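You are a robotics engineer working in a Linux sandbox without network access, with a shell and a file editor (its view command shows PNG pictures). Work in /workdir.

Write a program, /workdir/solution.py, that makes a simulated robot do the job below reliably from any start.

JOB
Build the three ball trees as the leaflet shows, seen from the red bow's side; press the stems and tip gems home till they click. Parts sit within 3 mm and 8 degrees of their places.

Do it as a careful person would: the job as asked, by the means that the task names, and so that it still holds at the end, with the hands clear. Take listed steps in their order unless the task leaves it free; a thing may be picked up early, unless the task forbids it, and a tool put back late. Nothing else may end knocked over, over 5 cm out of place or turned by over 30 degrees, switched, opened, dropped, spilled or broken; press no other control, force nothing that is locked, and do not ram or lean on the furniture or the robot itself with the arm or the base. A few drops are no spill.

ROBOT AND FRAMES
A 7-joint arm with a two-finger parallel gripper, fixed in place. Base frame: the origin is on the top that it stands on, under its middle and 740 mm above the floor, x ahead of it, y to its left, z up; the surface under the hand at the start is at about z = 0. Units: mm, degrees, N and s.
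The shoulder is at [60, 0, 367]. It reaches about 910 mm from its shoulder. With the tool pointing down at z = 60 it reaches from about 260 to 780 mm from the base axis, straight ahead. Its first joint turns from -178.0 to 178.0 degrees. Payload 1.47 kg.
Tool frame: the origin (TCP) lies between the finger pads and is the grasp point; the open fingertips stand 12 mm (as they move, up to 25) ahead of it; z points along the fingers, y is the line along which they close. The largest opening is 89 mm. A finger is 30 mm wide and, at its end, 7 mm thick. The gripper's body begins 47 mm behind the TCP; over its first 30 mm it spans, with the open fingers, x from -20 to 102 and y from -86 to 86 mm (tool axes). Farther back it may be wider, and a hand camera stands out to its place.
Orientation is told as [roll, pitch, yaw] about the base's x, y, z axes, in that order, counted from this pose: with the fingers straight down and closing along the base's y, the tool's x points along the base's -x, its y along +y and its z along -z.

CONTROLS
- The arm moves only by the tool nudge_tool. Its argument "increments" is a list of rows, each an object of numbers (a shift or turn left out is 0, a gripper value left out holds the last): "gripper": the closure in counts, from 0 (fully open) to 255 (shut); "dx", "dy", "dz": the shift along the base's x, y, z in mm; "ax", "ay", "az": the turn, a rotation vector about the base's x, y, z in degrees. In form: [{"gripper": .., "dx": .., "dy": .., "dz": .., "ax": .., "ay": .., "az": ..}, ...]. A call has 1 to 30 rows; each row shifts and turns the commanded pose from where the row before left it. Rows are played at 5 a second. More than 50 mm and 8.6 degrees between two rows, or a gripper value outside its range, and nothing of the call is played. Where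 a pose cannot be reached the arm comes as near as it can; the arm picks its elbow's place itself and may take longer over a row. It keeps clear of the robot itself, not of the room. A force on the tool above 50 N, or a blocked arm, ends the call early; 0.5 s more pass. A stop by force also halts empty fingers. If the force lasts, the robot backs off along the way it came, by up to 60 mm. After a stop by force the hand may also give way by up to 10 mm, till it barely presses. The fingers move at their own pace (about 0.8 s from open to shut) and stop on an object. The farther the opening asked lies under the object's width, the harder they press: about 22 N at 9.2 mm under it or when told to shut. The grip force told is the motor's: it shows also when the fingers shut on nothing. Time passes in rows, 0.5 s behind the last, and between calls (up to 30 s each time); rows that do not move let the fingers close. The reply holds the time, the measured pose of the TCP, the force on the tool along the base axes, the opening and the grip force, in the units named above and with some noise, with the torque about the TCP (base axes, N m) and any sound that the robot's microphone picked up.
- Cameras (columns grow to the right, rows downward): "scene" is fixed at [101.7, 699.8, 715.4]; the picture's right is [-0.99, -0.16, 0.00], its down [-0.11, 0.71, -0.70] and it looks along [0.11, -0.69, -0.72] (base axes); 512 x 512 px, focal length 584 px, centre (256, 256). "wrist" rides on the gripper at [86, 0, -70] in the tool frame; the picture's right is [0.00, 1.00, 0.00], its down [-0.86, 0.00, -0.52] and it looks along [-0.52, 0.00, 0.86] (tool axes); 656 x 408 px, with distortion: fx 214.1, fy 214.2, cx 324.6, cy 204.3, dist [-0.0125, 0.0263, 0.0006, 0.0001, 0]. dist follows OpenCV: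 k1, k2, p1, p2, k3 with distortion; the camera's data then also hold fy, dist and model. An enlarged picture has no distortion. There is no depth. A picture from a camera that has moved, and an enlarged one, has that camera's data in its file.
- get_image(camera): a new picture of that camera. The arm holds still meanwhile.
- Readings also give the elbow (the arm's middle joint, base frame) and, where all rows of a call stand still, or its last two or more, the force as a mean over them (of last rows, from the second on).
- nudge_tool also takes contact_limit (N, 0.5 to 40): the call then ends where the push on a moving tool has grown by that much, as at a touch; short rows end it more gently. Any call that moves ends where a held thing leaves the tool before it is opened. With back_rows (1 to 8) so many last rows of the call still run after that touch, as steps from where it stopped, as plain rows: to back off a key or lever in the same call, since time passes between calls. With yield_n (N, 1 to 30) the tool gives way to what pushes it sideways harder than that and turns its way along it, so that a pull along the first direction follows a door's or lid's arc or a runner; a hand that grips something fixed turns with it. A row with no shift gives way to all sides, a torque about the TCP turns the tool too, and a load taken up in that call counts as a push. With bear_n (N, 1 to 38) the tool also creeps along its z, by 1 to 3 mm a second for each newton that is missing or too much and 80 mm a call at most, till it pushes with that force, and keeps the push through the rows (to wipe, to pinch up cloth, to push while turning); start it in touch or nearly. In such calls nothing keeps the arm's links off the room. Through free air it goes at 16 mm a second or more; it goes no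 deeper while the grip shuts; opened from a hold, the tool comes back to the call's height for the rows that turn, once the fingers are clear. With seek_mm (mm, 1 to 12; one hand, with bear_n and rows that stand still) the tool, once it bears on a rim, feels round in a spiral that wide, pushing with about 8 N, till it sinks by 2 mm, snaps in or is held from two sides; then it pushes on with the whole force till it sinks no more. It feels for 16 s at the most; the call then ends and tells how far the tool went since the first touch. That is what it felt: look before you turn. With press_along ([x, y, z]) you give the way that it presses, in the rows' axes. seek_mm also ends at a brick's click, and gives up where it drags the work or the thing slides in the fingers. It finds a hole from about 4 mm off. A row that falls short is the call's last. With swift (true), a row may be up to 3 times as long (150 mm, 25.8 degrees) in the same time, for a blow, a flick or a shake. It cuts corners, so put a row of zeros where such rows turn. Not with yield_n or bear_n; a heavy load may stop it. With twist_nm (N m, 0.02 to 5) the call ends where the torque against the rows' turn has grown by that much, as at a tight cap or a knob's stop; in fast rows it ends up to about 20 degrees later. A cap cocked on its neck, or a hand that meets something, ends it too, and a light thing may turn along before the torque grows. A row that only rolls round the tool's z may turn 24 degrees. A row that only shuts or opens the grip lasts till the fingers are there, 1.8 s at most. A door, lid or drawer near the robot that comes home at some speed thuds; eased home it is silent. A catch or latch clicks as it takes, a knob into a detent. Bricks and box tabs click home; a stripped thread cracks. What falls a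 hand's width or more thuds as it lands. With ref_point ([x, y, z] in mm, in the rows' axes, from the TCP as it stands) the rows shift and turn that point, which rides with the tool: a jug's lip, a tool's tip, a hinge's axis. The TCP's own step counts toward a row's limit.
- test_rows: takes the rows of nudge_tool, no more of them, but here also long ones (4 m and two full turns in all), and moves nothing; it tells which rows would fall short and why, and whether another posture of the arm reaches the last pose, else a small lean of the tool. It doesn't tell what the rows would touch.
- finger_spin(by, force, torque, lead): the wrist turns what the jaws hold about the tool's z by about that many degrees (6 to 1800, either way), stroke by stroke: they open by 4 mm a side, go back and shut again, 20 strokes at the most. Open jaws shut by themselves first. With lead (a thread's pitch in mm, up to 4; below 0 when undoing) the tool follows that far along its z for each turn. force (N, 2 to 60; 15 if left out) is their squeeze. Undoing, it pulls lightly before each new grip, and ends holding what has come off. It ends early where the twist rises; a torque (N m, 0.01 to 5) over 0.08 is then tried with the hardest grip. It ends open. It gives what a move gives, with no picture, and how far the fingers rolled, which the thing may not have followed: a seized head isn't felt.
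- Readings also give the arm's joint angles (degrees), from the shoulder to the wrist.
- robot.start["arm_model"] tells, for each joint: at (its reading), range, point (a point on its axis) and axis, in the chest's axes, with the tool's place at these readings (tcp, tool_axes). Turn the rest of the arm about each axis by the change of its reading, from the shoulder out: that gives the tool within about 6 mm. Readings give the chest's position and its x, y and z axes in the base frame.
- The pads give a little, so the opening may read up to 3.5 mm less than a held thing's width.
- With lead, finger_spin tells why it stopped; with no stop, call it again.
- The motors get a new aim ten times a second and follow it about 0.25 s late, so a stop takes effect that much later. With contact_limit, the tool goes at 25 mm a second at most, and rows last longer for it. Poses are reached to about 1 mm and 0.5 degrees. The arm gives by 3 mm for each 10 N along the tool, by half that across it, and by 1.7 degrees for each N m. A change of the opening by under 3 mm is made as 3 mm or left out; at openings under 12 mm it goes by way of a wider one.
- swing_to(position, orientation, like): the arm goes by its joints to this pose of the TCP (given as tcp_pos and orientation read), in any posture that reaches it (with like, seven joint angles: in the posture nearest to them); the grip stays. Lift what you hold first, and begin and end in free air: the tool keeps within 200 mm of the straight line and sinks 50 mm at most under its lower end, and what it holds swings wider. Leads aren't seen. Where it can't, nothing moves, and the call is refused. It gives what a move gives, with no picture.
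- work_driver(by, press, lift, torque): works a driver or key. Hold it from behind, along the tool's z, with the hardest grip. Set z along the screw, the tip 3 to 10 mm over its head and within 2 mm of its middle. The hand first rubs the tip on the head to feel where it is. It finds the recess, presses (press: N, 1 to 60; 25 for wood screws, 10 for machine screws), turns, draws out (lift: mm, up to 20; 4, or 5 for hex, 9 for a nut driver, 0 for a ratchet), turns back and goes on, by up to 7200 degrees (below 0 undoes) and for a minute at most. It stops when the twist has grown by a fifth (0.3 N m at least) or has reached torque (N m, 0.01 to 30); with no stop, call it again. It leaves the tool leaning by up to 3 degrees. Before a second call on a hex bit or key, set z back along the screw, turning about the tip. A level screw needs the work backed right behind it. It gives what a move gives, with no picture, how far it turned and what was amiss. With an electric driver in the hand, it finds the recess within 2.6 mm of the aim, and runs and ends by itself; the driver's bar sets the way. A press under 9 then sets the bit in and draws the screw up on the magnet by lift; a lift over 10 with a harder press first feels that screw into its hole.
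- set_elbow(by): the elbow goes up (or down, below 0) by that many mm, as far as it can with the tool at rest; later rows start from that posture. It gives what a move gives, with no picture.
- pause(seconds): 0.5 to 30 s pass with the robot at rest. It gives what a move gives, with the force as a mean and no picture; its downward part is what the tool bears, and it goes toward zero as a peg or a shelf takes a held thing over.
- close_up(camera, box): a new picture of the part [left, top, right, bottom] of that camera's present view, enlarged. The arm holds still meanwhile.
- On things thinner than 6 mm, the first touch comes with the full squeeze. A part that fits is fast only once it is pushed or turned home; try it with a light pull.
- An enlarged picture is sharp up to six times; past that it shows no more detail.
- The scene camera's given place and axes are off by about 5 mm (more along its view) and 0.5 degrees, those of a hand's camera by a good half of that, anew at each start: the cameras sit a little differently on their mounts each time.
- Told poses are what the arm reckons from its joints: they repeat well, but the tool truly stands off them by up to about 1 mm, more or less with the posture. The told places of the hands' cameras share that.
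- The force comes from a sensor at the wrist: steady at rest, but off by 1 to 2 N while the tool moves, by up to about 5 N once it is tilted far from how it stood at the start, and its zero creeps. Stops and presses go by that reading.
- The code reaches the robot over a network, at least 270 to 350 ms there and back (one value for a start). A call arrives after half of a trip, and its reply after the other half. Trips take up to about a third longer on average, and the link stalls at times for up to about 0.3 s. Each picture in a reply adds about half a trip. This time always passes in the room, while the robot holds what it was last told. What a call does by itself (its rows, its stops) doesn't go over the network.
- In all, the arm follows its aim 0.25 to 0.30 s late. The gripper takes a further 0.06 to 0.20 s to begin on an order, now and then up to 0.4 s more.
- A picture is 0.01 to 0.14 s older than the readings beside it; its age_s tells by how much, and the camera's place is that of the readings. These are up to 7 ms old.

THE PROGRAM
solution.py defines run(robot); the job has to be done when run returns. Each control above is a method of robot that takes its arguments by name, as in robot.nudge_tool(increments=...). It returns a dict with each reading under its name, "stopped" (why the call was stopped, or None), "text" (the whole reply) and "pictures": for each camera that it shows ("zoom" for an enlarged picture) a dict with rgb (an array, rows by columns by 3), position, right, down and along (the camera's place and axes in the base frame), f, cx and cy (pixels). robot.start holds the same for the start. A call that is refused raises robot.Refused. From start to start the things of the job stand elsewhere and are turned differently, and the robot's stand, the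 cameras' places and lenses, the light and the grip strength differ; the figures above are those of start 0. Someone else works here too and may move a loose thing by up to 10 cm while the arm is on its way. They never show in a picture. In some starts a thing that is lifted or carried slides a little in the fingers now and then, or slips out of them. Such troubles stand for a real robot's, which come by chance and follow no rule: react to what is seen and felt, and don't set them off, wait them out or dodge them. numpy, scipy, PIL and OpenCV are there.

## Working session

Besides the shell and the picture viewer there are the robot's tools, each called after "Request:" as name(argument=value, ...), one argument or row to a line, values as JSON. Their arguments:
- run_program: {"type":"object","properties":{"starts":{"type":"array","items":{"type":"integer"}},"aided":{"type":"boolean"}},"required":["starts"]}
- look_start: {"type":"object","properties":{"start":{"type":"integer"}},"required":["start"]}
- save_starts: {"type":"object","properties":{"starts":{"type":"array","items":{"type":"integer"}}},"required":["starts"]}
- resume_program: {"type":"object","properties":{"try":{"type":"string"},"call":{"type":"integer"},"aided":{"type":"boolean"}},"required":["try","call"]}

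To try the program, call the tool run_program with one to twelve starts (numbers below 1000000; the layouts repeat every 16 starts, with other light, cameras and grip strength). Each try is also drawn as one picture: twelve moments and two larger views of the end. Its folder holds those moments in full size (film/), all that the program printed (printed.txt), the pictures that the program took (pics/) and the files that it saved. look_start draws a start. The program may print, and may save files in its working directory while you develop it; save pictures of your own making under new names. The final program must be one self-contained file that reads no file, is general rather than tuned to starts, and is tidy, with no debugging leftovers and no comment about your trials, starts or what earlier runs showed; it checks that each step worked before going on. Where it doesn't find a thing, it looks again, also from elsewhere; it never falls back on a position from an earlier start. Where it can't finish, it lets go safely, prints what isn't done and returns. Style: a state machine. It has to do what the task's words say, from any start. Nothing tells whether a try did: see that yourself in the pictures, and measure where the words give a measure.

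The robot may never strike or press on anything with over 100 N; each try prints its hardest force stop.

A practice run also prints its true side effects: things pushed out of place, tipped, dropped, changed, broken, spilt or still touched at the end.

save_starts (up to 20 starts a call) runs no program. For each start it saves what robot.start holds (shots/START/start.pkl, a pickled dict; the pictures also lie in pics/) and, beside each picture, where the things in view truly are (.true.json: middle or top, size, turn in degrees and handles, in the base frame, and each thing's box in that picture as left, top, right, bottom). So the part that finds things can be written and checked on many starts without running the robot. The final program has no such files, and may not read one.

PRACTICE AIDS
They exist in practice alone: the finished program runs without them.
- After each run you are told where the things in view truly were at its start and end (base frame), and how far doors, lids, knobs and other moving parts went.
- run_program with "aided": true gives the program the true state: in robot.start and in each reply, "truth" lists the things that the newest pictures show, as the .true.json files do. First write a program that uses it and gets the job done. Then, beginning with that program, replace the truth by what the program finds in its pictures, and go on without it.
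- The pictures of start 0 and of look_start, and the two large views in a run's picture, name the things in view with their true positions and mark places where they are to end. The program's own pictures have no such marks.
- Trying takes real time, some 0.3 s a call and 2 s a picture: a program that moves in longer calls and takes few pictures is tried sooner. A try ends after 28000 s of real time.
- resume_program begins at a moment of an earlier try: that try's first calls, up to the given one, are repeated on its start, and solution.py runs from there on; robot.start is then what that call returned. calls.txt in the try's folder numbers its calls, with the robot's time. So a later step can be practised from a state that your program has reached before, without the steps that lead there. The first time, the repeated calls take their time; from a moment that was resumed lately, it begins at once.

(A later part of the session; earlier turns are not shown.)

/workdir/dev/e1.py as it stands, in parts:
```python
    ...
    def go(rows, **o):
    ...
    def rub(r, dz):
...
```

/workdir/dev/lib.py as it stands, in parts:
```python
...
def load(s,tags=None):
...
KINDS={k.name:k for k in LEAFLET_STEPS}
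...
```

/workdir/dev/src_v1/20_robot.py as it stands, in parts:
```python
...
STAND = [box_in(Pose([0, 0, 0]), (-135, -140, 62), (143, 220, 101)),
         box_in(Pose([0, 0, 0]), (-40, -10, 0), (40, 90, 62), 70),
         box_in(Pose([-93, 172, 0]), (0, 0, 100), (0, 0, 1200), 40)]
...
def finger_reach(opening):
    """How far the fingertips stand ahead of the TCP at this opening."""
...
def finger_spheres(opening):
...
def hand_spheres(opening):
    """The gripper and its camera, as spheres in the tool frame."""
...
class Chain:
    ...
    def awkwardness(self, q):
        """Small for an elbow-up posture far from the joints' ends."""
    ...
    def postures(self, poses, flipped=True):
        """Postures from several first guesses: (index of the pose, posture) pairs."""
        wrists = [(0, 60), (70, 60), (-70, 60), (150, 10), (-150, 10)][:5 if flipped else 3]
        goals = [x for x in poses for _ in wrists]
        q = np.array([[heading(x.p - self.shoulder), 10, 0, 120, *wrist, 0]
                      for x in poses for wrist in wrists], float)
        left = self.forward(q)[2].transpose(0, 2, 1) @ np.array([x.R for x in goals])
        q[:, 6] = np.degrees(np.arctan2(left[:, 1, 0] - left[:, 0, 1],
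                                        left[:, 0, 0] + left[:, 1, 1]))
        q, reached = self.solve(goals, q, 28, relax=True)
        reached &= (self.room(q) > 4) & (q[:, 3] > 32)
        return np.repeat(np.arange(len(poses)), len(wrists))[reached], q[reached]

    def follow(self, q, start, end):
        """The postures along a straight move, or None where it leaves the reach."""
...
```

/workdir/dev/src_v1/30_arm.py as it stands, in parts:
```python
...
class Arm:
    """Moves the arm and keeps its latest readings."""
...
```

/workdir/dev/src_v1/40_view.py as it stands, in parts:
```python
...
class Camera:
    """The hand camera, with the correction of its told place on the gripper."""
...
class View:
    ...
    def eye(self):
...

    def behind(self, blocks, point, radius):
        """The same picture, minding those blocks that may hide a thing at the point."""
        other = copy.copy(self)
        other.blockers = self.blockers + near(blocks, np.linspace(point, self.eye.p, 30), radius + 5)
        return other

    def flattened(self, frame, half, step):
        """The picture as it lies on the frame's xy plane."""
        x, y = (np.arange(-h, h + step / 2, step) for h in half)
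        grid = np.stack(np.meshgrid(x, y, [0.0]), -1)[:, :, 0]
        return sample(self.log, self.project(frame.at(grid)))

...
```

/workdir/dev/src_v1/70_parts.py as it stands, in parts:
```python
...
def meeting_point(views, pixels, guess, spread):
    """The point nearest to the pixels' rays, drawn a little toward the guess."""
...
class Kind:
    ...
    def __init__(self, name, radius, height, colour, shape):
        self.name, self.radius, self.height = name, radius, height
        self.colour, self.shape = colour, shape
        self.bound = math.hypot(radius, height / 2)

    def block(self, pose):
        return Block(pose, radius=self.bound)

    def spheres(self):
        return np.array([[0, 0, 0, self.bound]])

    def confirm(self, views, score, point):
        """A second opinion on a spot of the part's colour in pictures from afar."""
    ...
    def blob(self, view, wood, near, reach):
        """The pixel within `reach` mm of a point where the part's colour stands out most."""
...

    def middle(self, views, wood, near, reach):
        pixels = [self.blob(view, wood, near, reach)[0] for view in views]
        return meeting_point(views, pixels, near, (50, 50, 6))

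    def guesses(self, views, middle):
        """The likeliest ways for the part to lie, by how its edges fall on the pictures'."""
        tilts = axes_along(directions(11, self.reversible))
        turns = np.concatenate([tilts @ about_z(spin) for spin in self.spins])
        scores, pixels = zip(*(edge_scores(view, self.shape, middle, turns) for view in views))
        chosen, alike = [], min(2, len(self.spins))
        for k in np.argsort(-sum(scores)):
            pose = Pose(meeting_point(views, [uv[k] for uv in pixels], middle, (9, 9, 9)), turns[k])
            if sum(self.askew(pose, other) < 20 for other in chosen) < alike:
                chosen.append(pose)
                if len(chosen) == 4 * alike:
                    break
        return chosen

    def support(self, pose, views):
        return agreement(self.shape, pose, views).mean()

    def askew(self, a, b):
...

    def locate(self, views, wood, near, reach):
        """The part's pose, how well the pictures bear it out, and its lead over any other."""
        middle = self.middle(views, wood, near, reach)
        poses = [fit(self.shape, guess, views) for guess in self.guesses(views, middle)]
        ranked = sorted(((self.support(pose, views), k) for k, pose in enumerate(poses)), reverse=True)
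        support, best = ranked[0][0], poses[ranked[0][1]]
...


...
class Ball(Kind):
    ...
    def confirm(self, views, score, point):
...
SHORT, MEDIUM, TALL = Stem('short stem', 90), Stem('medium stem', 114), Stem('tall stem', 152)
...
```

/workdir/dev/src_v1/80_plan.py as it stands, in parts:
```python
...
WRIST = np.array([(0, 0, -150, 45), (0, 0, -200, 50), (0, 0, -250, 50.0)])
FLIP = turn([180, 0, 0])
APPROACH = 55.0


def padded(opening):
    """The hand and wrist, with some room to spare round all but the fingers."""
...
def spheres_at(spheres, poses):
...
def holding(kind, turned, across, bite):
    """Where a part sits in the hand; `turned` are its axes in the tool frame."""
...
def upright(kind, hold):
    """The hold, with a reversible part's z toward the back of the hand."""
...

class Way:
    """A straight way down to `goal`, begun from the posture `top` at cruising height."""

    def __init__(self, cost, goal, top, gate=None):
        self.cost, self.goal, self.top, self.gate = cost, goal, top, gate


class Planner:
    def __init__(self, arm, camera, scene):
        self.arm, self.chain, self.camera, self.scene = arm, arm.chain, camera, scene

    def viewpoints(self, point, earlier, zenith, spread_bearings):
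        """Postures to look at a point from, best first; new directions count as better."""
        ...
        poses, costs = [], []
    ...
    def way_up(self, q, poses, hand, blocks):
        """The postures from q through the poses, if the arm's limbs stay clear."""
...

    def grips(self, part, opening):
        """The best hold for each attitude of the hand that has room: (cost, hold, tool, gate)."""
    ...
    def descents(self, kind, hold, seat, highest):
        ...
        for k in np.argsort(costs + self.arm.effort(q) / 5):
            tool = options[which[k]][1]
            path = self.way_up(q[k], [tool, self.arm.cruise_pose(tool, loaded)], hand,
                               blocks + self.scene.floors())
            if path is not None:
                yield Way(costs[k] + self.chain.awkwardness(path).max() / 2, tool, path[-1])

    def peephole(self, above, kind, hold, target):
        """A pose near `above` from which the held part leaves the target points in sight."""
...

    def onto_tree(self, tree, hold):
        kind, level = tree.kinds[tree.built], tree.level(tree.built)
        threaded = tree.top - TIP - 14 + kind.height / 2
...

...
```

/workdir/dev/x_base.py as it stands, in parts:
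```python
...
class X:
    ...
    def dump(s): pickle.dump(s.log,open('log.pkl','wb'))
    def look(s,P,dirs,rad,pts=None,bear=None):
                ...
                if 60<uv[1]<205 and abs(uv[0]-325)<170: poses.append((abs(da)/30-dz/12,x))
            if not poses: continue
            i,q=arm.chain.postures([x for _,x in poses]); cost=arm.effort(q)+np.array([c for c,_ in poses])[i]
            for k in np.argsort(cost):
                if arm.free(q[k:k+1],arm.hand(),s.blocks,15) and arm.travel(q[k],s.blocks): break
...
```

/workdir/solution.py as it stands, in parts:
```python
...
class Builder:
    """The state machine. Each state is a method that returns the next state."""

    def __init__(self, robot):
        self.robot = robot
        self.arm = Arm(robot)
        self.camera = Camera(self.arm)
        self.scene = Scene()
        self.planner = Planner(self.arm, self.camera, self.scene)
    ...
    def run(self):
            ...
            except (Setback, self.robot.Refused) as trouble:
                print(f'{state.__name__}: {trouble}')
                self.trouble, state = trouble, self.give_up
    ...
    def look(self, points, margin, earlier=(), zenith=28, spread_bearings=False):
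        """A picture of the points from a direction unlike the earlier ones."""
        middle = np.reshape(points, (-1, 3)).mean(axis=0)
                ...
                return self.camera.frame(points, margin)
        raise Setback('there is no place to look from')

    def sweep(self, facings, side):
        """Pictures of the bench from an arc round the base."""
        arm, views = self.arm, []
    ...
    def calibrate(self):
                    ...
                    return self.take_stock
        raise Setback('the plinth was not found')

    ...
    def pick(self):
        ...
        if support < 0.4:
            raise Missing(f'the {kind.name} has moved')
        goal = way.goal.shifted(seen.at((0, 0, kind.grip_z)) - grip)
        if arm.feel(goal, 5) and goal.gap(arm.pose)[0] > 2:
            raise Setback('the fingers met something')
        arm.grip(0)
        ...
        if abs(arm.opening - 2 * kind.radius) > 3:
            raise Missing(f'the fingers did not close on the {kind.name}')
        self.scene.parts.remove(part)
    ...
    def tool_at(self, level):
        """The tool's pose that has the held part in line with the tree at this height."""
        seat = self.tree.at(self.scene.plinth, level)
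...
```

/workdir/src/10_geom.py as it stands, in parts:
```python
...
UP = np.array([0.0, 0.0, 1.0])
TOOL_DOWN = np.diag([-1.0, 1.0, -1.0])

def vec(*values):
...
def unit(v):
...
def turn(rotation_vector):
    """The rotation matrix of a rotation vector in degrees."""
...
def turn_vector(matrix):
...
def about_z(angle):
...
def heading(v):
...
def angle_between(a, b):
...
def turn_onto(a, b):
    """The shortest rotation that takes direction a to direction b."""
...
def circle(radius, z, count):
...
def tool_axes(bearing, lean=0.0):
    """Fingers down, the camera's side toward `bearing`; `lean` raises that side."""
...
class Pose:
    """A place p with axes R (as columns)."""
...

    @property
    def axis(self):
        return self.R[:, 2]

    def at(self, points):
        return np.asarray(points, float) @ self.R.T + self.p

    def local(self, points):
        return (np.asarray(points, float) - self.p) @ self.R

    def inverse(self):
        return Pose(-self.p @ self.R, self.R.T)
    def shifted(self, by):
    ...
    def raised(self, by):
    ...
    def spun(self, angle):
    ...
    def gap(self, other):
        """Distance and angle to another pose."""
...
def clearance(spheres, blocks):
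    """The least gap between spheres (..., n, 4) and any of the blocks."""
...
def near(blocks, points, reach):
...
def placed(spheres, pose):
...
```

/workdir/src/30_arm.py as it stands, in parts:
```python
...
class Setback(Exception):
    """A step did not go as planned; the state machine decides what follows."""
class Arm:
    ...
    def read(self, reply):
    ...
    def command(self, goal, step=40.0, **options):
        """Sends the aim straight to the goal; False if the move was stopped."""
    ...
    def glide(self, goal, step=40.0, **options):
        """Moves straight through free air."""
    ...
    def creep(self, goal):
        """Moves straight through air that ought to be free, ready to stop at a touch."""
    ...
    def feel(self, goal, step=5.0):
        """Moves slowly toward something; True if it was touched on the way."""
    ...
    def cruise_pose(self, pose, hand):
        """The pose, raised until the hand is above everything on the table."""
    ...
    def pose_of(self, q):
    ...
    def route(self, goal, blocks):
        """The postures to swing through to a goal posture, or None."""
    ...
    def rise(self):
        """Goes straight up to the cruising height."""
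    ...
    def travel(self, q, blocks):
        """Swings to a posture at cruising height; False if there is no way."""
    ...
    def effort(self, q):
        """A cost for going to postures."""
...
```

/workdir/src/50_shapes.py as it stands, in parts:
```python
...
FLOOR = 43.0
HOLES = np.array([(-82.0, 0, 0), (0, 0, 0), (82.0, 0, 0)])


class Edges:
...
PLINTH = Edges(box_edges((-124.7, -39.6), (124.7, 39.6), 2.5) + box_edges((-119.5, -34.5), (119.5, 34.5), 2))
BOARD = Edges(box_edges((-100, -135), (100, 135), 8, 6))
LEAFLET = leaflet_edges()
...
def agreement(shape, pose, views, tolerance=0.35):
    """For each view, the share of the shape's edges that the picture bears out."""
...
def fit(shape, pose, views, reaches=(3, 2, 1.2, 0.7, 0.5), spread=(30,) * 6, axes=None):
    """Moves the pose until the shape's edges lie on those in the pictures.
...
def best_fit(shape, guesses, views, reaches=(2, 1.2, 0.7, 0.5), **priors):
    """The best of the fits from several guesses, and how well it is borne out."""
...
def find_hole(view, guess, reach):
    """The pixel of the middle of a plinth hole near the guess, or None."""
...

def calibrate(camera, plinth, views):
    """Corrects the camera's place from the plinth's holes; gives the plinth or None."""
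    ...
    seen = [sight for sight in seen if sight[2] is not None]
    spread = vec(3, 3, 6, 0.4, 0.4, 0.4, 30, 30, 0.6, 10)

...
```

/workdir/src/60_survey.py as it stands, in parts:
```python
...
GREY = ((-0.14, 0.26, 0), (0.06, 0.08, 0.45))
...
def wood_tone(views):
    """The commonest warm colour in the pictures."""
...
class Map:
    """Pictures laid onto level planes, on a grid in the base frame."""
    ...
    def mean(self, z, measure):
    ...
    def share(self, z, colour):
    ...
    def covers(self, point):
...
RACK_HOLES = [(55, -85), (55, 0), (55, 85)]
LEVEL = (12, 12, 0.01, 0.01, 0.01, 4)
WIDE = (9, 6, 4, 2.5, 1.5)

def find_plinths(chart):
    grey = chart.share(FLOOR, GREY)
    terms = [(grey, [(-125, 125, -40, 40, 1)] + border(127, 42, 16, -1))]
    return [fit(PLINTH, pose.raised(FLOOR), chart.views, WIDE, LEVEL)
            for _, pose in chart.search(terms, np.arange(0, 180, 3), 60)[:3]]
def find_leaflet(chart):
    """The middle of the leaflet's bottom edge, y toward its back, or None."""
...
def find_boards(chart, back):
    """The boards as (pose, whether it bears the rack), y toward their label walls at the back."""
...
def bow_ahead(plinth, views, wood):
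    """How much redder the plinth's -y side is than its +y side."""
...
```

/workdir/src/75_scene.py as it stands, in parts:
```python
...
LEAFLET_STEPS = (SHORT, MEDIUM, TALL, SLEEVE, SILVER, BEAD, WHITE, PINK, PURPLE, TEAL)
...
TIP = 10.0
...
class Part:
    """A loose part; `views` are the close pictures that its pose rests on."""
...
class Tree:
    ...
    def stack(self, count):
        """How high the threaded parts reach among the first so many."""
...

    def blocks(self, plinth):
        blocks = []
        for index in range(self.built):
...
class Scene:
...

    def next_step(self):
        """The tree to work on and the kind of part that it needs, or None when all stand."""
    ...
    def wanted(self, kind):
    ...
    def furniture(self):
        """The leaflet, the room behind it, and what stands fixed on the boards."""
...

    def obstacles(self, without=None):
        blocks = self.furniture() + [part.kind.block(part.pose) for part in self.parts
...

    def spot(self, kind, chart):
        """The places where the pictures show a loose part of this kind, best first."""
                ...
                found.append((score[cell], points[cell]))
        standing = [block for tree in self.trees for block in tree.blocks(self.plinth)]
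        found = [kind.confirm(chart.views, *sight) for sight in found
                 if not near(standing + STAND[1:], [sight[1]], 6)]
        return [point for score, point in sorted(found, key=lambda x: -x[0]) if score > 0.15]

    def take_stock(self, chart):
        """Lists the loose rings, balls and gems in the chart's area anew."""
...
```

```bash
cd /workdir && python3 - <<'E'
def sub(f, a, b, n=1):
    s = open(f).read(); assert s.count(a) >= 1, (f, a); open(f, 'w').write(s.replace(a, b, n))
def between(f, a, b, new):
    s = open(f).read(); i = s.index(a); j = s.index(b, i) if b else len(s); open(f, 'w').write(s[:i] + new + s[j:])

between('src/40_view.py', '    def behind(', '    def flattened(', '''    def behind(self, blocks):
        """The same picture, with more blocks in its way."""
        other = copy.copy(self)
        other.blockers = self.blockers + blocks
        return other

    def toward(self, point, radius, blocks):
        """The same picture, minding those blocks that may hide a thing at the point."""
        return self.behind(near(blocks, np.linspace(point, self.eye.p, 30), radius + 5))

''')

f = 'src/75_scene.py'
between(f, '    def obstacles(', '    def spot(', '''    def standing(self):
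        if self.plinth is None:
            return []
        return [block for tree in self.trees for block in tree.blocks(self.plinth)]

    def obstacles(self, without=()):
        loose = [part.kind.block(part.pose) for part in self.parts if part not in without]
        return self.furniture() + self.standing() + loose

    def free_spots(self):
        """Places on the boards with room round them, best first."""
        spots = np.array([board.at((x, y, self.table + 8)) for board, _ in self.boards
                          for x in range(-75, 76, 25) for y in range(-100, 101, 25)]).reshape(-1, 3)
        room = clearance(np.c_[spots + UP * 12, np.zeros(len(spots))][:, None], self.obstacles())
        awkward = np.abs(np.linalg.norm(spots, axis=1) - 480) / 6 - np.minimum(room, 80)
        chosen = []
        for k in np.argsort(awkward):
            if room[k] > 35 and all(np.linalg.norm(spots[k] - other) > 60 for other in chosen):
                chosen.append(spots[k])
        return chosen

''')
sub(f, '''        standing = [block for tree in self.trees for block in tree.blocks(self.plinth)]
        found = [kind.confirm(chart.views, *sight) for sight in found
                 if not near(standing + STAND[1:], [sight[1]], 6)]
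''', '''        found = [kind.confirm(chart.views, score, point) for score, point in found
                 if not near(self.standing() + STAND[1:], [point], 6)]
''')
between(f, '    def take_stock(', None, '''    def take_stock(self, kind, chart):
        """Lists the loose parts of one kind in the chart's area anew."""
        self.parts = [part for part in self.parts
                      if part.kind is not kind or not chart.covers(part.pose.p)]
        taken = [part.pose.p for part in self.parts] + self.mistakes[kind]
        places = [point for point in self.spot(kind, chart)
                  if all(np.linalg.norm(point - other) > 16 for other in taken)]
        self.parts += [Part(kind, Pose(point)) for point in places[:self.wanted(kind) + 1]]


''')

f = 'src/80_plan.py'
between(f, '    def grips(', '    def peephole(', '''    def attitudes(self, part, shunned):
        """Holds for a part as it lies: (cost, hold, attitude of the hand), and the part's frame."""
        kind, frame = part.kind, part.pose
        if not isinstance(kind, Gem):
            slope = heading(frame.axis) if abs(frame.axis[2]) < 0.999 else 0
            frame = Pose(frame.p, turn_onto(UP, frame.axis)).spun(slope)
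        found = []
        sides = [np.eye(3), FLIP][:1 + kind.reversible]
        leans = range(-40, 101 if kind.reversible else 181, 10)
        for side, spin, lean in itertools.product(sides, range(0, 360, 18), leans):
            turned = (side @ tool_axes(spin, lean)).T
            R = frame.R @ turned.T
            slant, roll = angle_between(R[:, 2], -UP), abs(90 - angle_between(R[:, 1], UP))
            if slant > 62 or roll > 40:
                continue
            cost = (slant / 35) ** 2 + (roll / 20) ** 2 + (lean / (100 if lean > 0 else 35)) ** 2
            cost += 0.6 * (slant > 5 and lean != 0)
            cost += 0.3 * (isinstance(kind, Gem) and spin % 36 != 0)
            cost += sum(2 * (tool.gap(Pose(tool.p, R))[1] < 25) for tool in shunned)
            found += [(cost + (across / 9) ** 2 + 1.5 * (1 - bite / kind.bites[0]) ** 2,
                       holding(kind, turned, across, bite), (spin, lean, side[2, 2]))
                      for across in (0, -4, 4, -8, 8) for bite in kind.bites]
        return found, frame

    def grips(self, part, opening, shunned, blocks):
        """The best hold for each attitude of the hand that has room: (cost, hold, tool, gate)."""
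        found, frame = self.attitudes(part, shunned)
        floors = near(self.scene.floors(), [frame.p], 350)
        others = near(blocks + STAND, [frame.p, frame.p + UP * 200], 350)
        hand = np.vstack([padded(opening), finger_spheres(2 * part.kind.radius)])
        tools = [frame @ hold.inverse() for _, hold, _ in found]
        spheres = spheres_at(hand, tools)
        fits = np.flatnonzero(clearance(spheres, floors) > 1.7)
        room = clearance(spheres[fits], others)
        costs = np.array([found[k][0] for k in fits]) + 3 * np.maximum(0, 1 - room / 9) ** 2
        taken = set()
        for k in np.argsort(costs):
            (_, hold, attitude), tool = found[fits[k]], tools[fits[k]]
            if room[k] > 1 and attitude not in taken:
                out = unit(UP - tool.R[2, 1] * tool.R[:, 1])
                gate = tool.shifted(out * APPROACH)
                way = [tool.shifted(out * d) for d in range(6, 55, 6)]
                way += [start.raised(d) for start in (tool, gate) for d in range(8, 200, 12)]
                if clearance(spheres_at(padded(opening), way), others).min() > 1:
                    taken.add(attitude)
                    yield costs[k], upright(part.kind, hold), tool, gate

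    def pick(self, part, use, shunned=(), without=()):
        """The best way to grip a part: (way, hold, opening), or None.

        `use` gives the ways to go on with a hold. Poses like the `shunned` ones
        count as worse, and the fingers may brush the parts in `without`.
        """
        blocks, best, uses = self.scene.obstacles([part, *without]), None, {}
        for spare, extra in ((16, 0), (9, 1.5)):
            opening = 2 * part.kind.radius + spare
            grips = list(itertools.islice(self.grips(part, opening, shunned, blocks), 90))
            which, q = self.chain.postures([tool for _, _, tool, _ in grips])
            costs = np.array([grips[k][0] for k in which]) + self.chain.awkwardness(q) + extra
            for k in np.argsort(costs):
                if best is not None and costs[k] > best[0].cost - 0.3:
                    break
                _, hold, tool, gate = grips[which[k]]
                key = tuple(np.r_[hold.axis * 20, hold.p / 2].round())
                if key not in uses:
                    uses[key] = next((way.cost for way in use(hold)), math.inf)
                cost = costs[k] + uses[key]
                if cost < (math.inf if best is None else best[0].cost):
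                    top = self.way_in(q[k], tool, gate, hand_spheres(opening),
                                      placed(part.kind.spheres(), hold), blocks)
                    best = best if top is None else (Way(cost, tool, top, gate), hold, opening)
            if best is not None and best[0].cost < 5:
                break
        return best

    def way_in(self, q, tool, gate, hand, load, blocks):
        """The posture at cruising height from which a grip can be reached and left, or None."""
        blocks = blocks + self.scene.floors()
        down = self.way_up(q, [tool, gate, self.arm.cruise_pose(gate, hand)], hand, blocks)
        lifted = self.arm.cruise_pose(tool, np.vstack([hand, load]))
        if down is None or self.way_up(q, [tool, lifted], hand, blocks) is None:
            return None
        return down[-1]

    def descents(self, kind, hold, up, seat, highest, margin):
        """Ways to bring a held part down with the tool's direction `up` upward, best first.

        It is to come as near to `seat` as there is room for, and to within `highest` mm of it.
        """
        blocks = self.scene.obstacles() + STAND
        around, floors = near(blocks, [seat, seat + UP * 200], 350), self.scene.floors()
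        hand = padded(2 * kind.radius + RELEASE)
        heights = np.r_[0:highest + 0.1:3, highest + 4:220:8]
        options = []
        for bearing in range(0, 360, 15):
            tool = Pose(seat, about_z(bearing) @ turn_onto(up, UP)) @ Pose(-hold.p)
            spheres = placed(hand, tool) + heights[:, None, None] * (0, 0, 1, 0)
            room = clearance(spheres, around)
            tight = (clearance(spheres, floors) < 0.6 * margin) | (room < margin)
            lowest = np.flatnonzero(np.r_[True, tight]).max()
            if lowest < len(heights) and heights[lowest] <= highest:
                drop = heights[lowest]
                options.append(((drop / 40) ** 2 + 2 * max(0, 1 - room[lowest:].min() / 5) ** 2,
                                tool.raised(drop)))
        which, q = self.chain.postures([tool for _, tool in options])
        costs = np.array([options[k][0] for k in which]) + self.chain.awkwardness(q)
        loaded = np.vstack([hand, placed(kind.spheres(), hold)])
        for k in np.argsort(costs + self.arm.effort(q) / 5):
            tool = options[which[k]][1]
            top = self.arm.cruise_pose(tool, loaded)
            path = self.way_up(q[k], [tool, top], hand, blocks + floors)
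            if path is not None:
                yield Way(costs[k] + self.chain.awkwardness(path).max() / 2, tool, path[-1])

    def onto_tree(self, tree, hold, margin=2.5):
        """Ways to put a held part in its place; one that is threaded may slide the rest."""
        kind, level = tree.kinds[tree.built], tree.level(tree.built)
        threaded = tree.top - TIP - 14 + kind.height / 2
        highest = 0 if kind.clicks else max(3, threaded - level)
        seat = tree.at(self.scene.plinth, level).p
        return self.descents(kind, hold, hold.axis, seat, highest, margin)

    def onto_board(self, kind, hold, margin=2.5):
        """Ways to set a held part down on a free spot: standing if it can be, else lying."""
        lying = unit(np.cross(hold.axis, np.cross(hold.axis, vec(-0.05, 0, 1))))
        rests = [(hold.axis, kind.height / 2, 0), (lying, kind.radius, 5)][isinstance(kind, Stem):]
        blocks = self.scene.obstacles()
        for (up, height, extra), spot in itertools.product(rests, self.scene.free_spots()[:3]):
            for way in self.descents(kind, hold, up, spot + UP * height, 3, margin):
                if clearance(placed(kind.spheres(), way.goal @ hold), blocks) > 15:
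                    yield Way(way.cost + extra, way.goal, way.top)

''')
between(f, '\n    def onto_tree(self, tree, hold):', None, '\n\n')
sub(f, 'APPROACH = 55.0\n', 'APPROACH = 55.0\nRELEASE = 12.0\n')
sub('src/20_robot.py', '''        wrists = [(0, 60), (70, 60)''', '''        if not poses:
            return np.zeros(0, int), np.zeros((0, 7))
        wrists = [(0, 60), (70, 60)''')

f = 'src/70_parts.py'
sub(f, '''    def middle(self, views, wood, near, reach):
        pixels''', '''    def shows(self, view, wood, near):
        return self.blob(view, wood, near, 16)[1] > 0.12

    def middle(self, views, wood, near, reach):
        pixels''')
sub(f, '''    def guesses(self, views, middle):
        """The likeliest ways for the part to lie, by how its edges fall on the pictures'."""
''', '''    def guesses(self, views, wood, rough):
        """The likeliest ways for the part to lie, by how its edges fall on the pictures'."""
        middle = self.middle(views, wood, rough.p, 14)
''')
sub(f, '''    def guesses(self, views, middle):
        """Where the ball shows a dark spot of the bore's size."""
''', '''    def guesses(self, views, wood, rough):
        """Where the ball shows a dark spot of the bore's size."""
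        middle = self.middle(views, wood, rough.p, 14)
''')
sub(f, '''    def locate(self, views, wood, near, reach):
        """The part's pose, how well the pictures bear it out, and its lead over any other."""
        middle = self.middle(views, wood, near, reach)
        poses = [fit(self.shape, guess, views) for guess in self.guesses(views, middle)]
''', '''    def locate(self, views, wood, rough):
        """The part's pose, how well the pictures bear it out, and its lead over any other."""
        poses = [fit(self.shape, guess, views) for guess in self.guesses(views, wood, rough)]
''')
sub(f, '''    def spheres(self):
        return np.array([(0, 0, z, 6)''', '''    def shows(self, view, wood, near):
        return True

    def guesses(self, views, wood, rough):
        """Either way round, and slid along its length."""
        lines = [fit(self.shape, rough @ Pose([x, y, 0]), views, WIDE)
                 for x, y in ((0, 0), (5, 0), (-5, 0), (0, 5), (0, -5))]
        best = max(lines, key=lambda pose: self.support(pose, views))
        return [best @ Pose([0, 0, z], side) for side in (np.eye(3), FLIP) for z in range(-15, 16, 5)]

    def spheres(self):
        return np.array([(0, 0, z, 6)''')
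sub('src/80_plan.py', 'FLIP = turn([180, 0, 0])\n', '')
sub('src/10_geom.py', 'TOOL_DOWN =', 'FLIP = np.diag([1.0, -1.0, -1.0])\nTOOL_DOWN =')
E
cat > src/90_job.py <<'E'
# --------------------------------------------------------------------------
# The job
# --------------------------------------------------------------------------

# Arcs to survey the bench from: facings, the camera's side, and the radius.
SWEEPS = ((range(-100, 101, 20), 1, 340), (range(-150, 121, 20), -1, 300),
          (range(-130, 121, 15), 1, 480))
PATIENCE = 9
FIRM_PUSH = 32.0


class Builder:
    """The state machine. Each state is a method that returns the next state.

    survey, calibrate, take_stock; then for each part choose, inspect, prepare,
    pick, carry, hover, aim, lower, check; at last review and finish. Whatever
    goes wrong leads to recover, and from there to search, find_plinth,
    set_aside or another try.
    """

    def __init__(self, robot):
        self.robot = robot
        self.arm = Arm(robot)
        self.camera = Camera(self.arm)
        self.scene = Scene()
        self.planner = Planner(self.arm, self.camera, self.scene)
        self.visits = collections.Counter()
        self.overview, self.plinth_guesses, self.tried_grips = [], [], []
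        self.unreviewed = list(self.scene.trees)
        self.tree = self.kind = self.part = self.hold = self.plan = self.way = None
        self.last_seen = None
        self.pressed = self.plinth_is_fresh = False

    def run(self):
        state = self.survey
        while state is not None:
            self.visits[state] += 1
            if self.visits[state] > PATIENCE:
                state = self.give_up
            try:
                state = state()
            except Exception as trouble:
                print(f'{state.__name__}: {trouble}')
                state = None if state == self.finish else self.recover
        self.report()

    # ---- taking pictures

    def look(self, points, margin, earlier=(), zenith=28, spread_bearings=False):
        """A picture of the points from a direction unlike the earlier ones."""
        arm = self.arm
        middle = np.reshape(points, (-1, 3)).mean(axis=0)
        arm.rise()
        for q in itertools.islice(self.planner.viewpoints(middle, earlier, zenith,
                                                          spread_bearings), 8):
            if arm.travel(q, self.scene.obstacles()):
                return self.camera.frame(points, margin).behind(self.load_blocks())
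        raise Setback('there is no place to look from')

    def looks(self, count, points, margin, zenith):
        views = []
        for _ in range(count):
            views.append(self.look(points, margin, views, zenith, spread_bearings=True))
        return views

    def load_blocks(self):
        return [] if self.hold is None else [self.kind.block(self.arm.pose @ self.hold)]

    def unhidden(self, view, part):
        return view.toward(part.pose.p, part.kind.bound, self.scene.obstacles([part]) + STAND)

    def sweep(self, number):
        """Pictures of the bench from an arc round the base."""
        arm, views = self.arm, []
        facings, side, radius = SWEEPS[number % len(SWEEPS)]
        if heading(arm.pose.p - arm.chain.shoulder) > np.mean(facings):
            facings = facings[::-1]
        for facing in facings:
            place = arm.chain.shoulder * (1, 1, 0) + about_z(facing) @ vec(radius, 0, 400)
            _, q = arm.chain.postures([Pose(place, tool_axes(facing + 90 * side, 15))], False)
            if len(q) and arm.travel(q[arm.chain.awkwardness(q).argmin()], self.scene.obstacles()):
                views.append(self.camera.take(vec(200, 14), vec(545, 229)).behind(self.load_blocks()))
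        return views

    def chart(self, views, step=3, middle=(260, 0), half=(590, 850)):
        views = [view.behind(self.scene.standing()) for view in views]
        middle = np.array(middle[:2], float)
        return Map(views, self.scene.wood, middle - half, middle + half, step)

    # ---- getting to know the bench

    def survey(self):
        arm, scene = self.arm, self.scene
        out = np.linalg.norm(arm.pose.p[:2])
        arm.glide(Pose([*arm.pose.p[:2] * min(1, 420 / out), max(380, arm.pose.p[2])], arm.pose.R))
        self.overview = self.sweep(self.visits[self.survey] - 1)
        scene.wood = wood_tone(self.overview)
        chart = self.chart(self.overview, 4)
        scene.leaflet = find_leaflet(chart)
        scene.boards = find_boards(chart, scene.back)
        self.plinth_guesses = find_plinths(chart)
        return self.calibrate

    def calibrate(self):
        """Measures the plinth, the side of its bow, and the camera's true place."""
        for guess in self.plinth_guesses:
            views = []
            for count in range(1, 10):
                views.append(self.look(guess.at(CORNERS), 4, views, 25, spread_bearings=True))
                sights = hole_sights(guess, views)
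                if count >= 3 and len(sights) < count:
                    break
                plinth = calibrate(self.camera, guess, sights) if count >= 6 else None
                bow = 0 if plinth is None else bow_ahead(plinth, views, self.scene.wood)
                if abs(bow) > 0.15:
                    self.scene.put_plinth(plinth.spun(0 if bow > 0 else 180))
                    return self.take_stock
        raise Setback('the plinth was not found')

    def take_stock(self):
        scene = self.scene
        if scene.leaflet is not None:
            scene.leaflet = fit(LEAFLET, scene.leaflet, self.overview, WIDE, LEVEL)
        scene.boards = [(fit(BOARD, board, self.overview, WIDE, LEVEL), has_rack)
                        for board, has_rack in scene.boards]
        chart = self.chart(self.overview)
        for kind in LEAFLET_STEPS:
            if not isinstance(kind, Stem):
                scene.take_stock(kind, chart)
        self.look_at_rack()
        self.visits.clear()
        return self.choose

    def look_at_rack(self):
        scene = self.scene
        for board in (board for board, has_rack in scene.boards if has_rack):
            feet = board.at([(x, y, scene.table + 8) for x, y in RACK_HOLES])
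            views = self.looks(2, np.vstack([feet + UP * 30, feet + UP * 140]), 10, 30)
            for kind in (SHORT, MEDIUM, TALL):
                pose = kind.standing_on(feet, views) if scene.wanted(kind) else None
                if pose is not None:
                    scene.parts = [part for part in scene.parts if part.kind is not kind]
                    scene.parts.append(Part(kind, pose, views))

    # ---- taking a part

    def choose(self):
        step = self.scene.next_step()
        if step is None:
            return self.review
        self.tree, self.kind = step
        self.part = next((part for part in self.scene.parts if part.kind is self.kind), None)
        if self.part is None:
            return self.search
        return self.prepare if self.part.views else self.inspect

    def inspect(self):
        """Finds out from close by how the part lies."""
        scene, part, kind = self.scene, self.part, self.kind
        scene.parts.remove(part)
        views = []
        for count in range(1, 7):
            view = self.look(part.pose.p, kind.bound + 20, views, 28 if count < 3 else 45)
            views.append(self.unhidden(view, part))
            if not kind.shows(view, scene.wood, part.pose.p):
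                break
            if count > 1:
                pose, support, lead = kind.locate(views[-3:], scene.wood, part.pose)
                if support > 0.56 and (lead > 0.05 or count > 4):
                    part.pose, part.views = pose, views[-3:]
                    scene.parts.insert(0, part)
                    return self.prepare
        else:
            scene.mistakes[kind].append(part.pose.p)
        self.last_seen = part.pose.p
        raise Setback(f'no {kind.name} is to be made out where one was seen')

    def prepare(self):
        """Plans a grip that serves to put the part on, or else to set it down better."""
        planner, part = self.planner, self.part
        uses = (lambda hold: planner.onto_tree(self.tree, hold),
                lambda hold: planner.onto_board(self.kind, hold))
        brushed = [other for other in self.scene.parts if not isinstance(other.kind, Stem)]
        for without, use in itertools.product(([], brushed), uses):
            self.plan = planner.pick(part, use, self.tried_grips, without)
            if self.plan is not None:
                return self.pick
        self.scene.parts.remove(part)
        self.scene.parts.append(part)
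        raise Setback(f'there is no way to grip the {self.kind.name}')

    def pick(self):
        arm, part, kind = self.arm, self.part, self.kind
        way, hold, opening = self.plan
        self.tried_grips.append(way.goal)
        part.views = []
        arm.grip(opening)
        if not arm.travel(way.top, self.scene.obstacles()):
            raise Setback(f'there is no way to the {kind.name}')
        arm.creep(way.gate)
        grip = part.pose.at((0, 0, kind.grip_z))
        view = self.unhidden(self.camera.frame(grip, kind.radius + 22), part)
        seen, support = best_fit(kind.shape, [part.pose], [view], spread=(2, 2, 0.2, 1, 1, 1))
        if support < 0.4:
            raise Setback(f'the {kind.name} has moved')
        goal = way.goal.shifted(seen.at((0, 0, kind.grip_z)) - grip)
        if arm.feel(goal) and goal.gap(arm.pose)[0] > 2.5:
            raise Setback('the fingers met something')
        arm.grip(0)
        if abs(arm.opening - 2 * kind.radius) > 3:
            arm.grip(opening)
            raise Setback(f'the fingers did not close on the {kind.name}')
        self.scene.parts.remove(part)
        self.take(hold)
        arm.glide(arm.aim.raised(28), 7)
        arm.rise()
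        return self.carry

    def take(self, hold):
        self.hold = hold
        self.arm.load = np.zeros((0, 4)) if hold is None else placed(self.kind.spheres(), hold)

    def let_go(self):
        self.arm.grip(2 * self.kind.radius + RELEASE)
        self.take(None)

    # ---- putting it on

    def go_above(self, ways):
        """Travels to the beginning of the first way that can be reached."""
        self.arm.rise()
        for self.way in itertools.islice(ways, 6):
            if self.arm.travel(self.way.top, self.scene.obstacles()):
                return True
        return False

    def carry(self):
        if self.go_above(itertools.chain(*(self.planner.onto_tree(self.tree, self.hold, margin)
                                           for margin in (1.5, 0)))):
            return self.hover
        return self.set_aside

    def hover(self):
        """Looks from above whether the part has slid in the fingers, or the plinth has moved."""
        arm, scene, kind, before = self.arm, self.scene, self.kind, self.hold
        held = arm.pose @ self.hold
        view = self.camera.frame([*held.at(kind.ends), *scene.plinth.at(CORNERS)], kind.radius + 6)
        self.see_hold(view, kind.slides(held, arm.pose.R[:, 1]))
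        view = view.behind(self.load_blocks() + scene.standing())
        if best_fit(PLINTH, [scene.plinth], [view], spread=LEVEL)[1] < 0.4 \
                and not self.plinth_is_fresh:
            return self.find_plinth
        slid, turned = before.gap(self.hold)[0], angle_between(before.axis, self.hold.axis)
        return self.carry if slid > 3.5 or turned > 5 else self.aim

    def see_hold(self, view, guesses):
        """Measures how the part sits in the fingers; the first guess is the likeliest."""
        kind, tool = self.kind, self.arm.pose
        poses = [fit(kind.shape, guess, [view], spread=(2, 1, 2, 1, 3, 1), axes=tool.R)
                 for guess in guesses]
        supports = np.array([kind.support(pose, [view]) for pose in poses])
        supports[1:] -= 0.06
        if supports.max() > 0.4:
            self.take(upright(kind, tool.inverse() @ poses[supports.argmax()]))

    def tool_at(self, level):
        """The tool's pose that has the held part in line with the tree at this height."""
        R = turn_onto(self.way.goal.R @ self.hold.axis, UP) @ self.way.goal.R
        return Pose(self.tree.at(self.scene.plinth, level).p - R @ self.hold.p, R)

    def held_at(self):
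        """Where the held part's middle is, counted from the tree's foot."""
        return (self.arm.pose @ self.hold).p - self.tree.at(self.scene.plinth, 0).p

    def aim(self):
        """Brings the part close over the hole or the stem's tip and looks at both."""
        arm, scene, tree, kind = self.arm, self.scene, self.tree, self.kind
        target = tree.target(scene.plinth)
        above = self.tool_at(tree.mouth() + 12)
        pose = self.planner.peephole(above, kind, self.hold, target)
        above = above.raised(pose.p[2] - above.p[2])
        arm.creep(above)
        arm.creep(pose)
        held = arm.pose @ self.hold
        shown = held.at([kind.ends[0], (0, 0, min(kind.ends[1][2], kind.ends[0][2] + 50))])
        view = self.camera.frame([*target, *shown], max(kind.radius, 10) + 4)
        self.see_hold(view, [held])
        found = tree.sight(scene.plinth, view.behind(self.load_blocks()))
        arm.creep(above)
        if not found and not self.plinth_is_fresh:
            return self.find_plinth
        self.plinth_is_fresh = False
        return self.lower

    def lower(self):
        """Feels the part in or on, presses it home if it clicks, and lets go."""
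        arm, tree, kind = self.arm, self.tree, self.kind
        mouth = tree.mouth()
        seat = tree.level(tree.built)
        release = max(seat, (self.way.goal @ self.planned_hold).p[2] - self.scene.plinth.p[2])
        arm.creep(self.tool_at(mouth + 6))
        foot = (arm.pose @ self.hold).at(kind.ends[0]) - tree.at(self.scene.plinth, 0).p
        arm.command(arm.aim.shifted(vec(-foot[0], -foot[1], -2)))
        rest, clicks = arm.force, arm.clicks
        for radius in (1.0, 1.0, 1.4, 1.8, 2.2, 2.6, None):
            aside = np.clip((arm.force - rest) * (0.25, 0.25, 0), -1, 1)
            touched = arm.feel(arm.aim.shifted(aside + UP * (release - self.held_at()[2])), 3)
            level = self.held_at()[2]
            threaded = not kind.clicks and level < mouth - TIP - 6
            if not touched or level < release + 3.5 or (threaded and radius != 1):
                break
            if radius is None:
                raise Setback(f'the {kind.name} did not go on')
            arm.rub(radius if level > mouth - 3.5 else 1.0)
        self.pressed = kind.clicks and self.push_home(rest, clicks)
        self.let_go()
        tree.built += 1
        return self.check

    def push_home(self, rest, clicks):
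        """Pushes straight down, harder and harder; True if there was a click."""
        arm, start = self.arm, self.arm.pose.p[2]
        for _ in range(16):
            force = arm.force - rest
            if arm.clicks > clicks or force[2] > FIRM_PUSH or arm.pose.p[2] < start - 6:
                break
            arm.command(arm.aim.shifted(np.clip(force * (0.12, 0.12, 0), -0.6, 0.6) - UP * 1.5))
        arm.command(arm.aim.raised(0.3 * (arm.force - rest)[2]))
        return arm.clicks > clicks

    def check(self):
        """Looks whether the part that was let go of last sits in its place."""
        scene, tree = self.scene, self.tree
        kind = self.kind = tree.kinds[tree.built - 1]
        seat = tree.at(scene.plinth, tree.level(tree.built - 1))
        views = []
        for _ in range(4):
            view = self.look(seat.at(kind.ends), kind.radius + 12, views, 42)
            views.append(view.toward(seat.p, kind.bound, scene.beside(tree)))
            if tree.bears(scene.plinth, views[-2:]):
                if kind.clicks and not self.pressed:
                    return self.press
                self.visits.clear()
                self.tried_grips, self.plinth_is_fresh = [], False
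                return self.choose
        if not self.plinth_is_fresh:
            return self.find_plinth
        self.plinth_is_fresh = False
        tree.built -= 1
        self.last_seen = seat.p
        raise Setback(f'the {kind.name} is not in its place')

    def press(self):
        """Presses a stem or a gem home with the fingertips."""
        arm, tree, kind = self.arm, self.tree, self.kind
        self.pressed = True
        seat = tree.at(self.scene.plinth, tree.level(tree.built - 1) + 1.5).p
        ahead = Pose([0, 0, finger_reach(0) + kind.height / 2], FLIP)
        arm.grip(0)
        if not self.go_above(self.planner.descents(kind, ahead, ahead.axis, seat, 0, 0)):
            raise Setback(f'there is no way to press the {kind.name}')
        arm.creep(self.way.goal.raised(10))
        rest, clicks = arm.force, arm.clicks
        if not arm.feel(self.way.goal.raised(-4), 2.5) or not self.push_home(rest, clicks):
            print(f'the {kind.name} was pressed, but no click was heard')
        return self.check

    # ---- when things go wrong

    def recover(self):
        """Gets the hand clear and decides how to go on."""
        arm, scene = self.arm, self.scene
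        arm.aim = arm.pose
        if self.hold is not None:
            arm.grip(0)
            if arm.opening < EMPTY:
                return self.lose
        arm.rise()
        if scene.plinth is None:
            return self.survey
        if self.hold is not None:
            stuck = self.visits[self.recover] % 3 == 0 or self.tree.abandoned
            return self.set_aside if stuck else self.carry
        return self.choose if self.last_seen is None else self.search

    def lose(self):
        """The part has slipped out: it may have landed in its place, else it is searched for."""
        over_tree = np.linalg.norm(self.held_at()[:2]) < 8
        fell_from = (self.arm.pose @ self.hold).p
        self.let_go()
        self.arm.rise()
        self.robot.pause(seconds=3)
        if over_tree:
            self.pressed = False
            self.tree.built += 1
            return self.check
        self.last_seen = fell_from
        return self.search

    def search(self):
        """Looks for the part that is needed: round where it was last, else all over the bench."""
        scene, kind, around = self.scene, self.kind, self.last_seen
        self.last_seen = None
        if around is not None:
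            views = self.looks(3, vec(*around[:2], 10), 150, 12)
            chart = self.chart(views, 3, around, (180, 180))
        else:
            self.visits[self.sweep] += 1
            if self.visits[self.sweep] == 3:
                scene.mistakes[kind].clear()
            chart = self.chart(self.sweep(self.visits[self.sweep]))
        if isinstance(kind, Stem):
            self.look_at_rack()
        else:
            scene.take_stock(kind, chart)
        return self.choose

    def find_plinth(self):
        """Measures the plinth anew; it is loose and may have been moved."""
        scene, before = self.scene, self.scene.plinth
        views = self.looks(3, before.p, 220, 15)
        chart = Map(views, scene.wood, before.p[:2] - 280, before.p[:2] + 280, 4)
        guesses = [fit(PLINTH, before, views, WIDE, LEVEL)] + find_plinths(chart, before.p[2])
        plinth, support = best_fit(PLINTH, guesses, views, spread=LEVEL)
        if support > 0.4:
            plinth = plinth.spun(0 if plinth.R[:, 0] @ before.R[:, 0] > 0 else 180)
            scene.put_plinth(plinth)
            views = self.looks(2, plinth.at(CORNERS), 10, 20)
            scene.put_plinth(fit(PLINTH, plinth, views, spread=LEVEL))
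        self.plinth_is_fresh = True
        return self.check if self.hold is None else self.carry

    def set_aside(self):
        """Sets the held part down on a board, to be taken afresh."""
        arm, kind = self.arm, self.kind
        if not self.go_above(self.planner.onto_board(kind, self.hold, 1)):
            raise Setback(f'there is no place to set the {kind.name} down')
        if not arm.feel(self.way.goal.raised(10), 40):
            arm.feel(self.way.goal.raised(-4), 2.5)
        self.scene.parts.insert(0, Part(kind, arm.pose @ self.hold))
        self.let_go()
        arm.rise()
        self.tried_grips = []
        return self.choose

    def give_up(self):
        """Leaves the present tree unfinished and goes on with the others."""
        self.visits.clear()
        self.last_seen = None
        if self.tree is None or self.tree.abandoned:
            return self.finish
        self.tree.abandoned = True
        return self.choose if self.hold is None else self.set_aside

    # ---- the end

    def review(self):
        """Looks once more at the top of each finished tree."""
        while self.unreviewed:
            self.tree = self.unreviewed.pop(0)
            if self.tree.built == len(self.tree.kinds):
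                self.pressed = True
                return self.check
        return self.finish

    def finish(self):
        arm = self.arm
        arm.aim = arm.pose
        if self.hold is not None:
            arm.feel(arm.aim.raised(self.scene.table - (arm.pose @ self.hold).p[2]), 40)
            self.let_go()
        arm.rise()
        return None

    def report(self):
        for tree in self.scene.trees:
            missing = ', '.join(kind.name for kind in tree.kinds[tree.built:])
            print(f'{tree.name} tree: ' + (f'not done, it lacks {missing}' if missing else 'done'))


def run(robot):
    Builder(robot).run()
E
python3 - <<'E'
def sub(f, a, b, n=1):
    s = open(f).read(); assert s.count(a) >= 1, (f, a); open(f, 'w').write(s.replace(a, b, n))
def between(f, a, b, new):
    s = open(f).read(); i = s.index(a); j = s.index(b, i) if b else len(s); open(f, 'w').write(s[:i] + new + s[j:])
f='/workdir/src/90_job.py'
sub(f, '''        release = max(seat, (self.way.goal @ self.planned_hold).p[2] - self.scene.plinth.p[2])
''', '')
sub(f, '''        seat = tree.level(tree.built)
''', '''        release = tree.level(tree.built) + self.way.drop
''')
f='/workdir/src/80_plan.py'
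between(f, 'class Way:', 'class Planner', '''class Way:
    """A way down to the pose `goal`, begun from the posture `top` at cruising height.

    A way to a grip leads through the pose `gate`; a part that is put on has
    `drop` mm left to slide.
    """

    def __init__(self, cost, goal, top, gate=None, drop=0.0):
        self.cost, self.goal, self.top, self.gate, self.drop = cost, goal, top, gate, drop


''')
sub(f, '''                                tool.raised(drop)))
        which, q = self.chain.postures([tool for _, tool in options])''', '''                                tool.raised(drop), drop))
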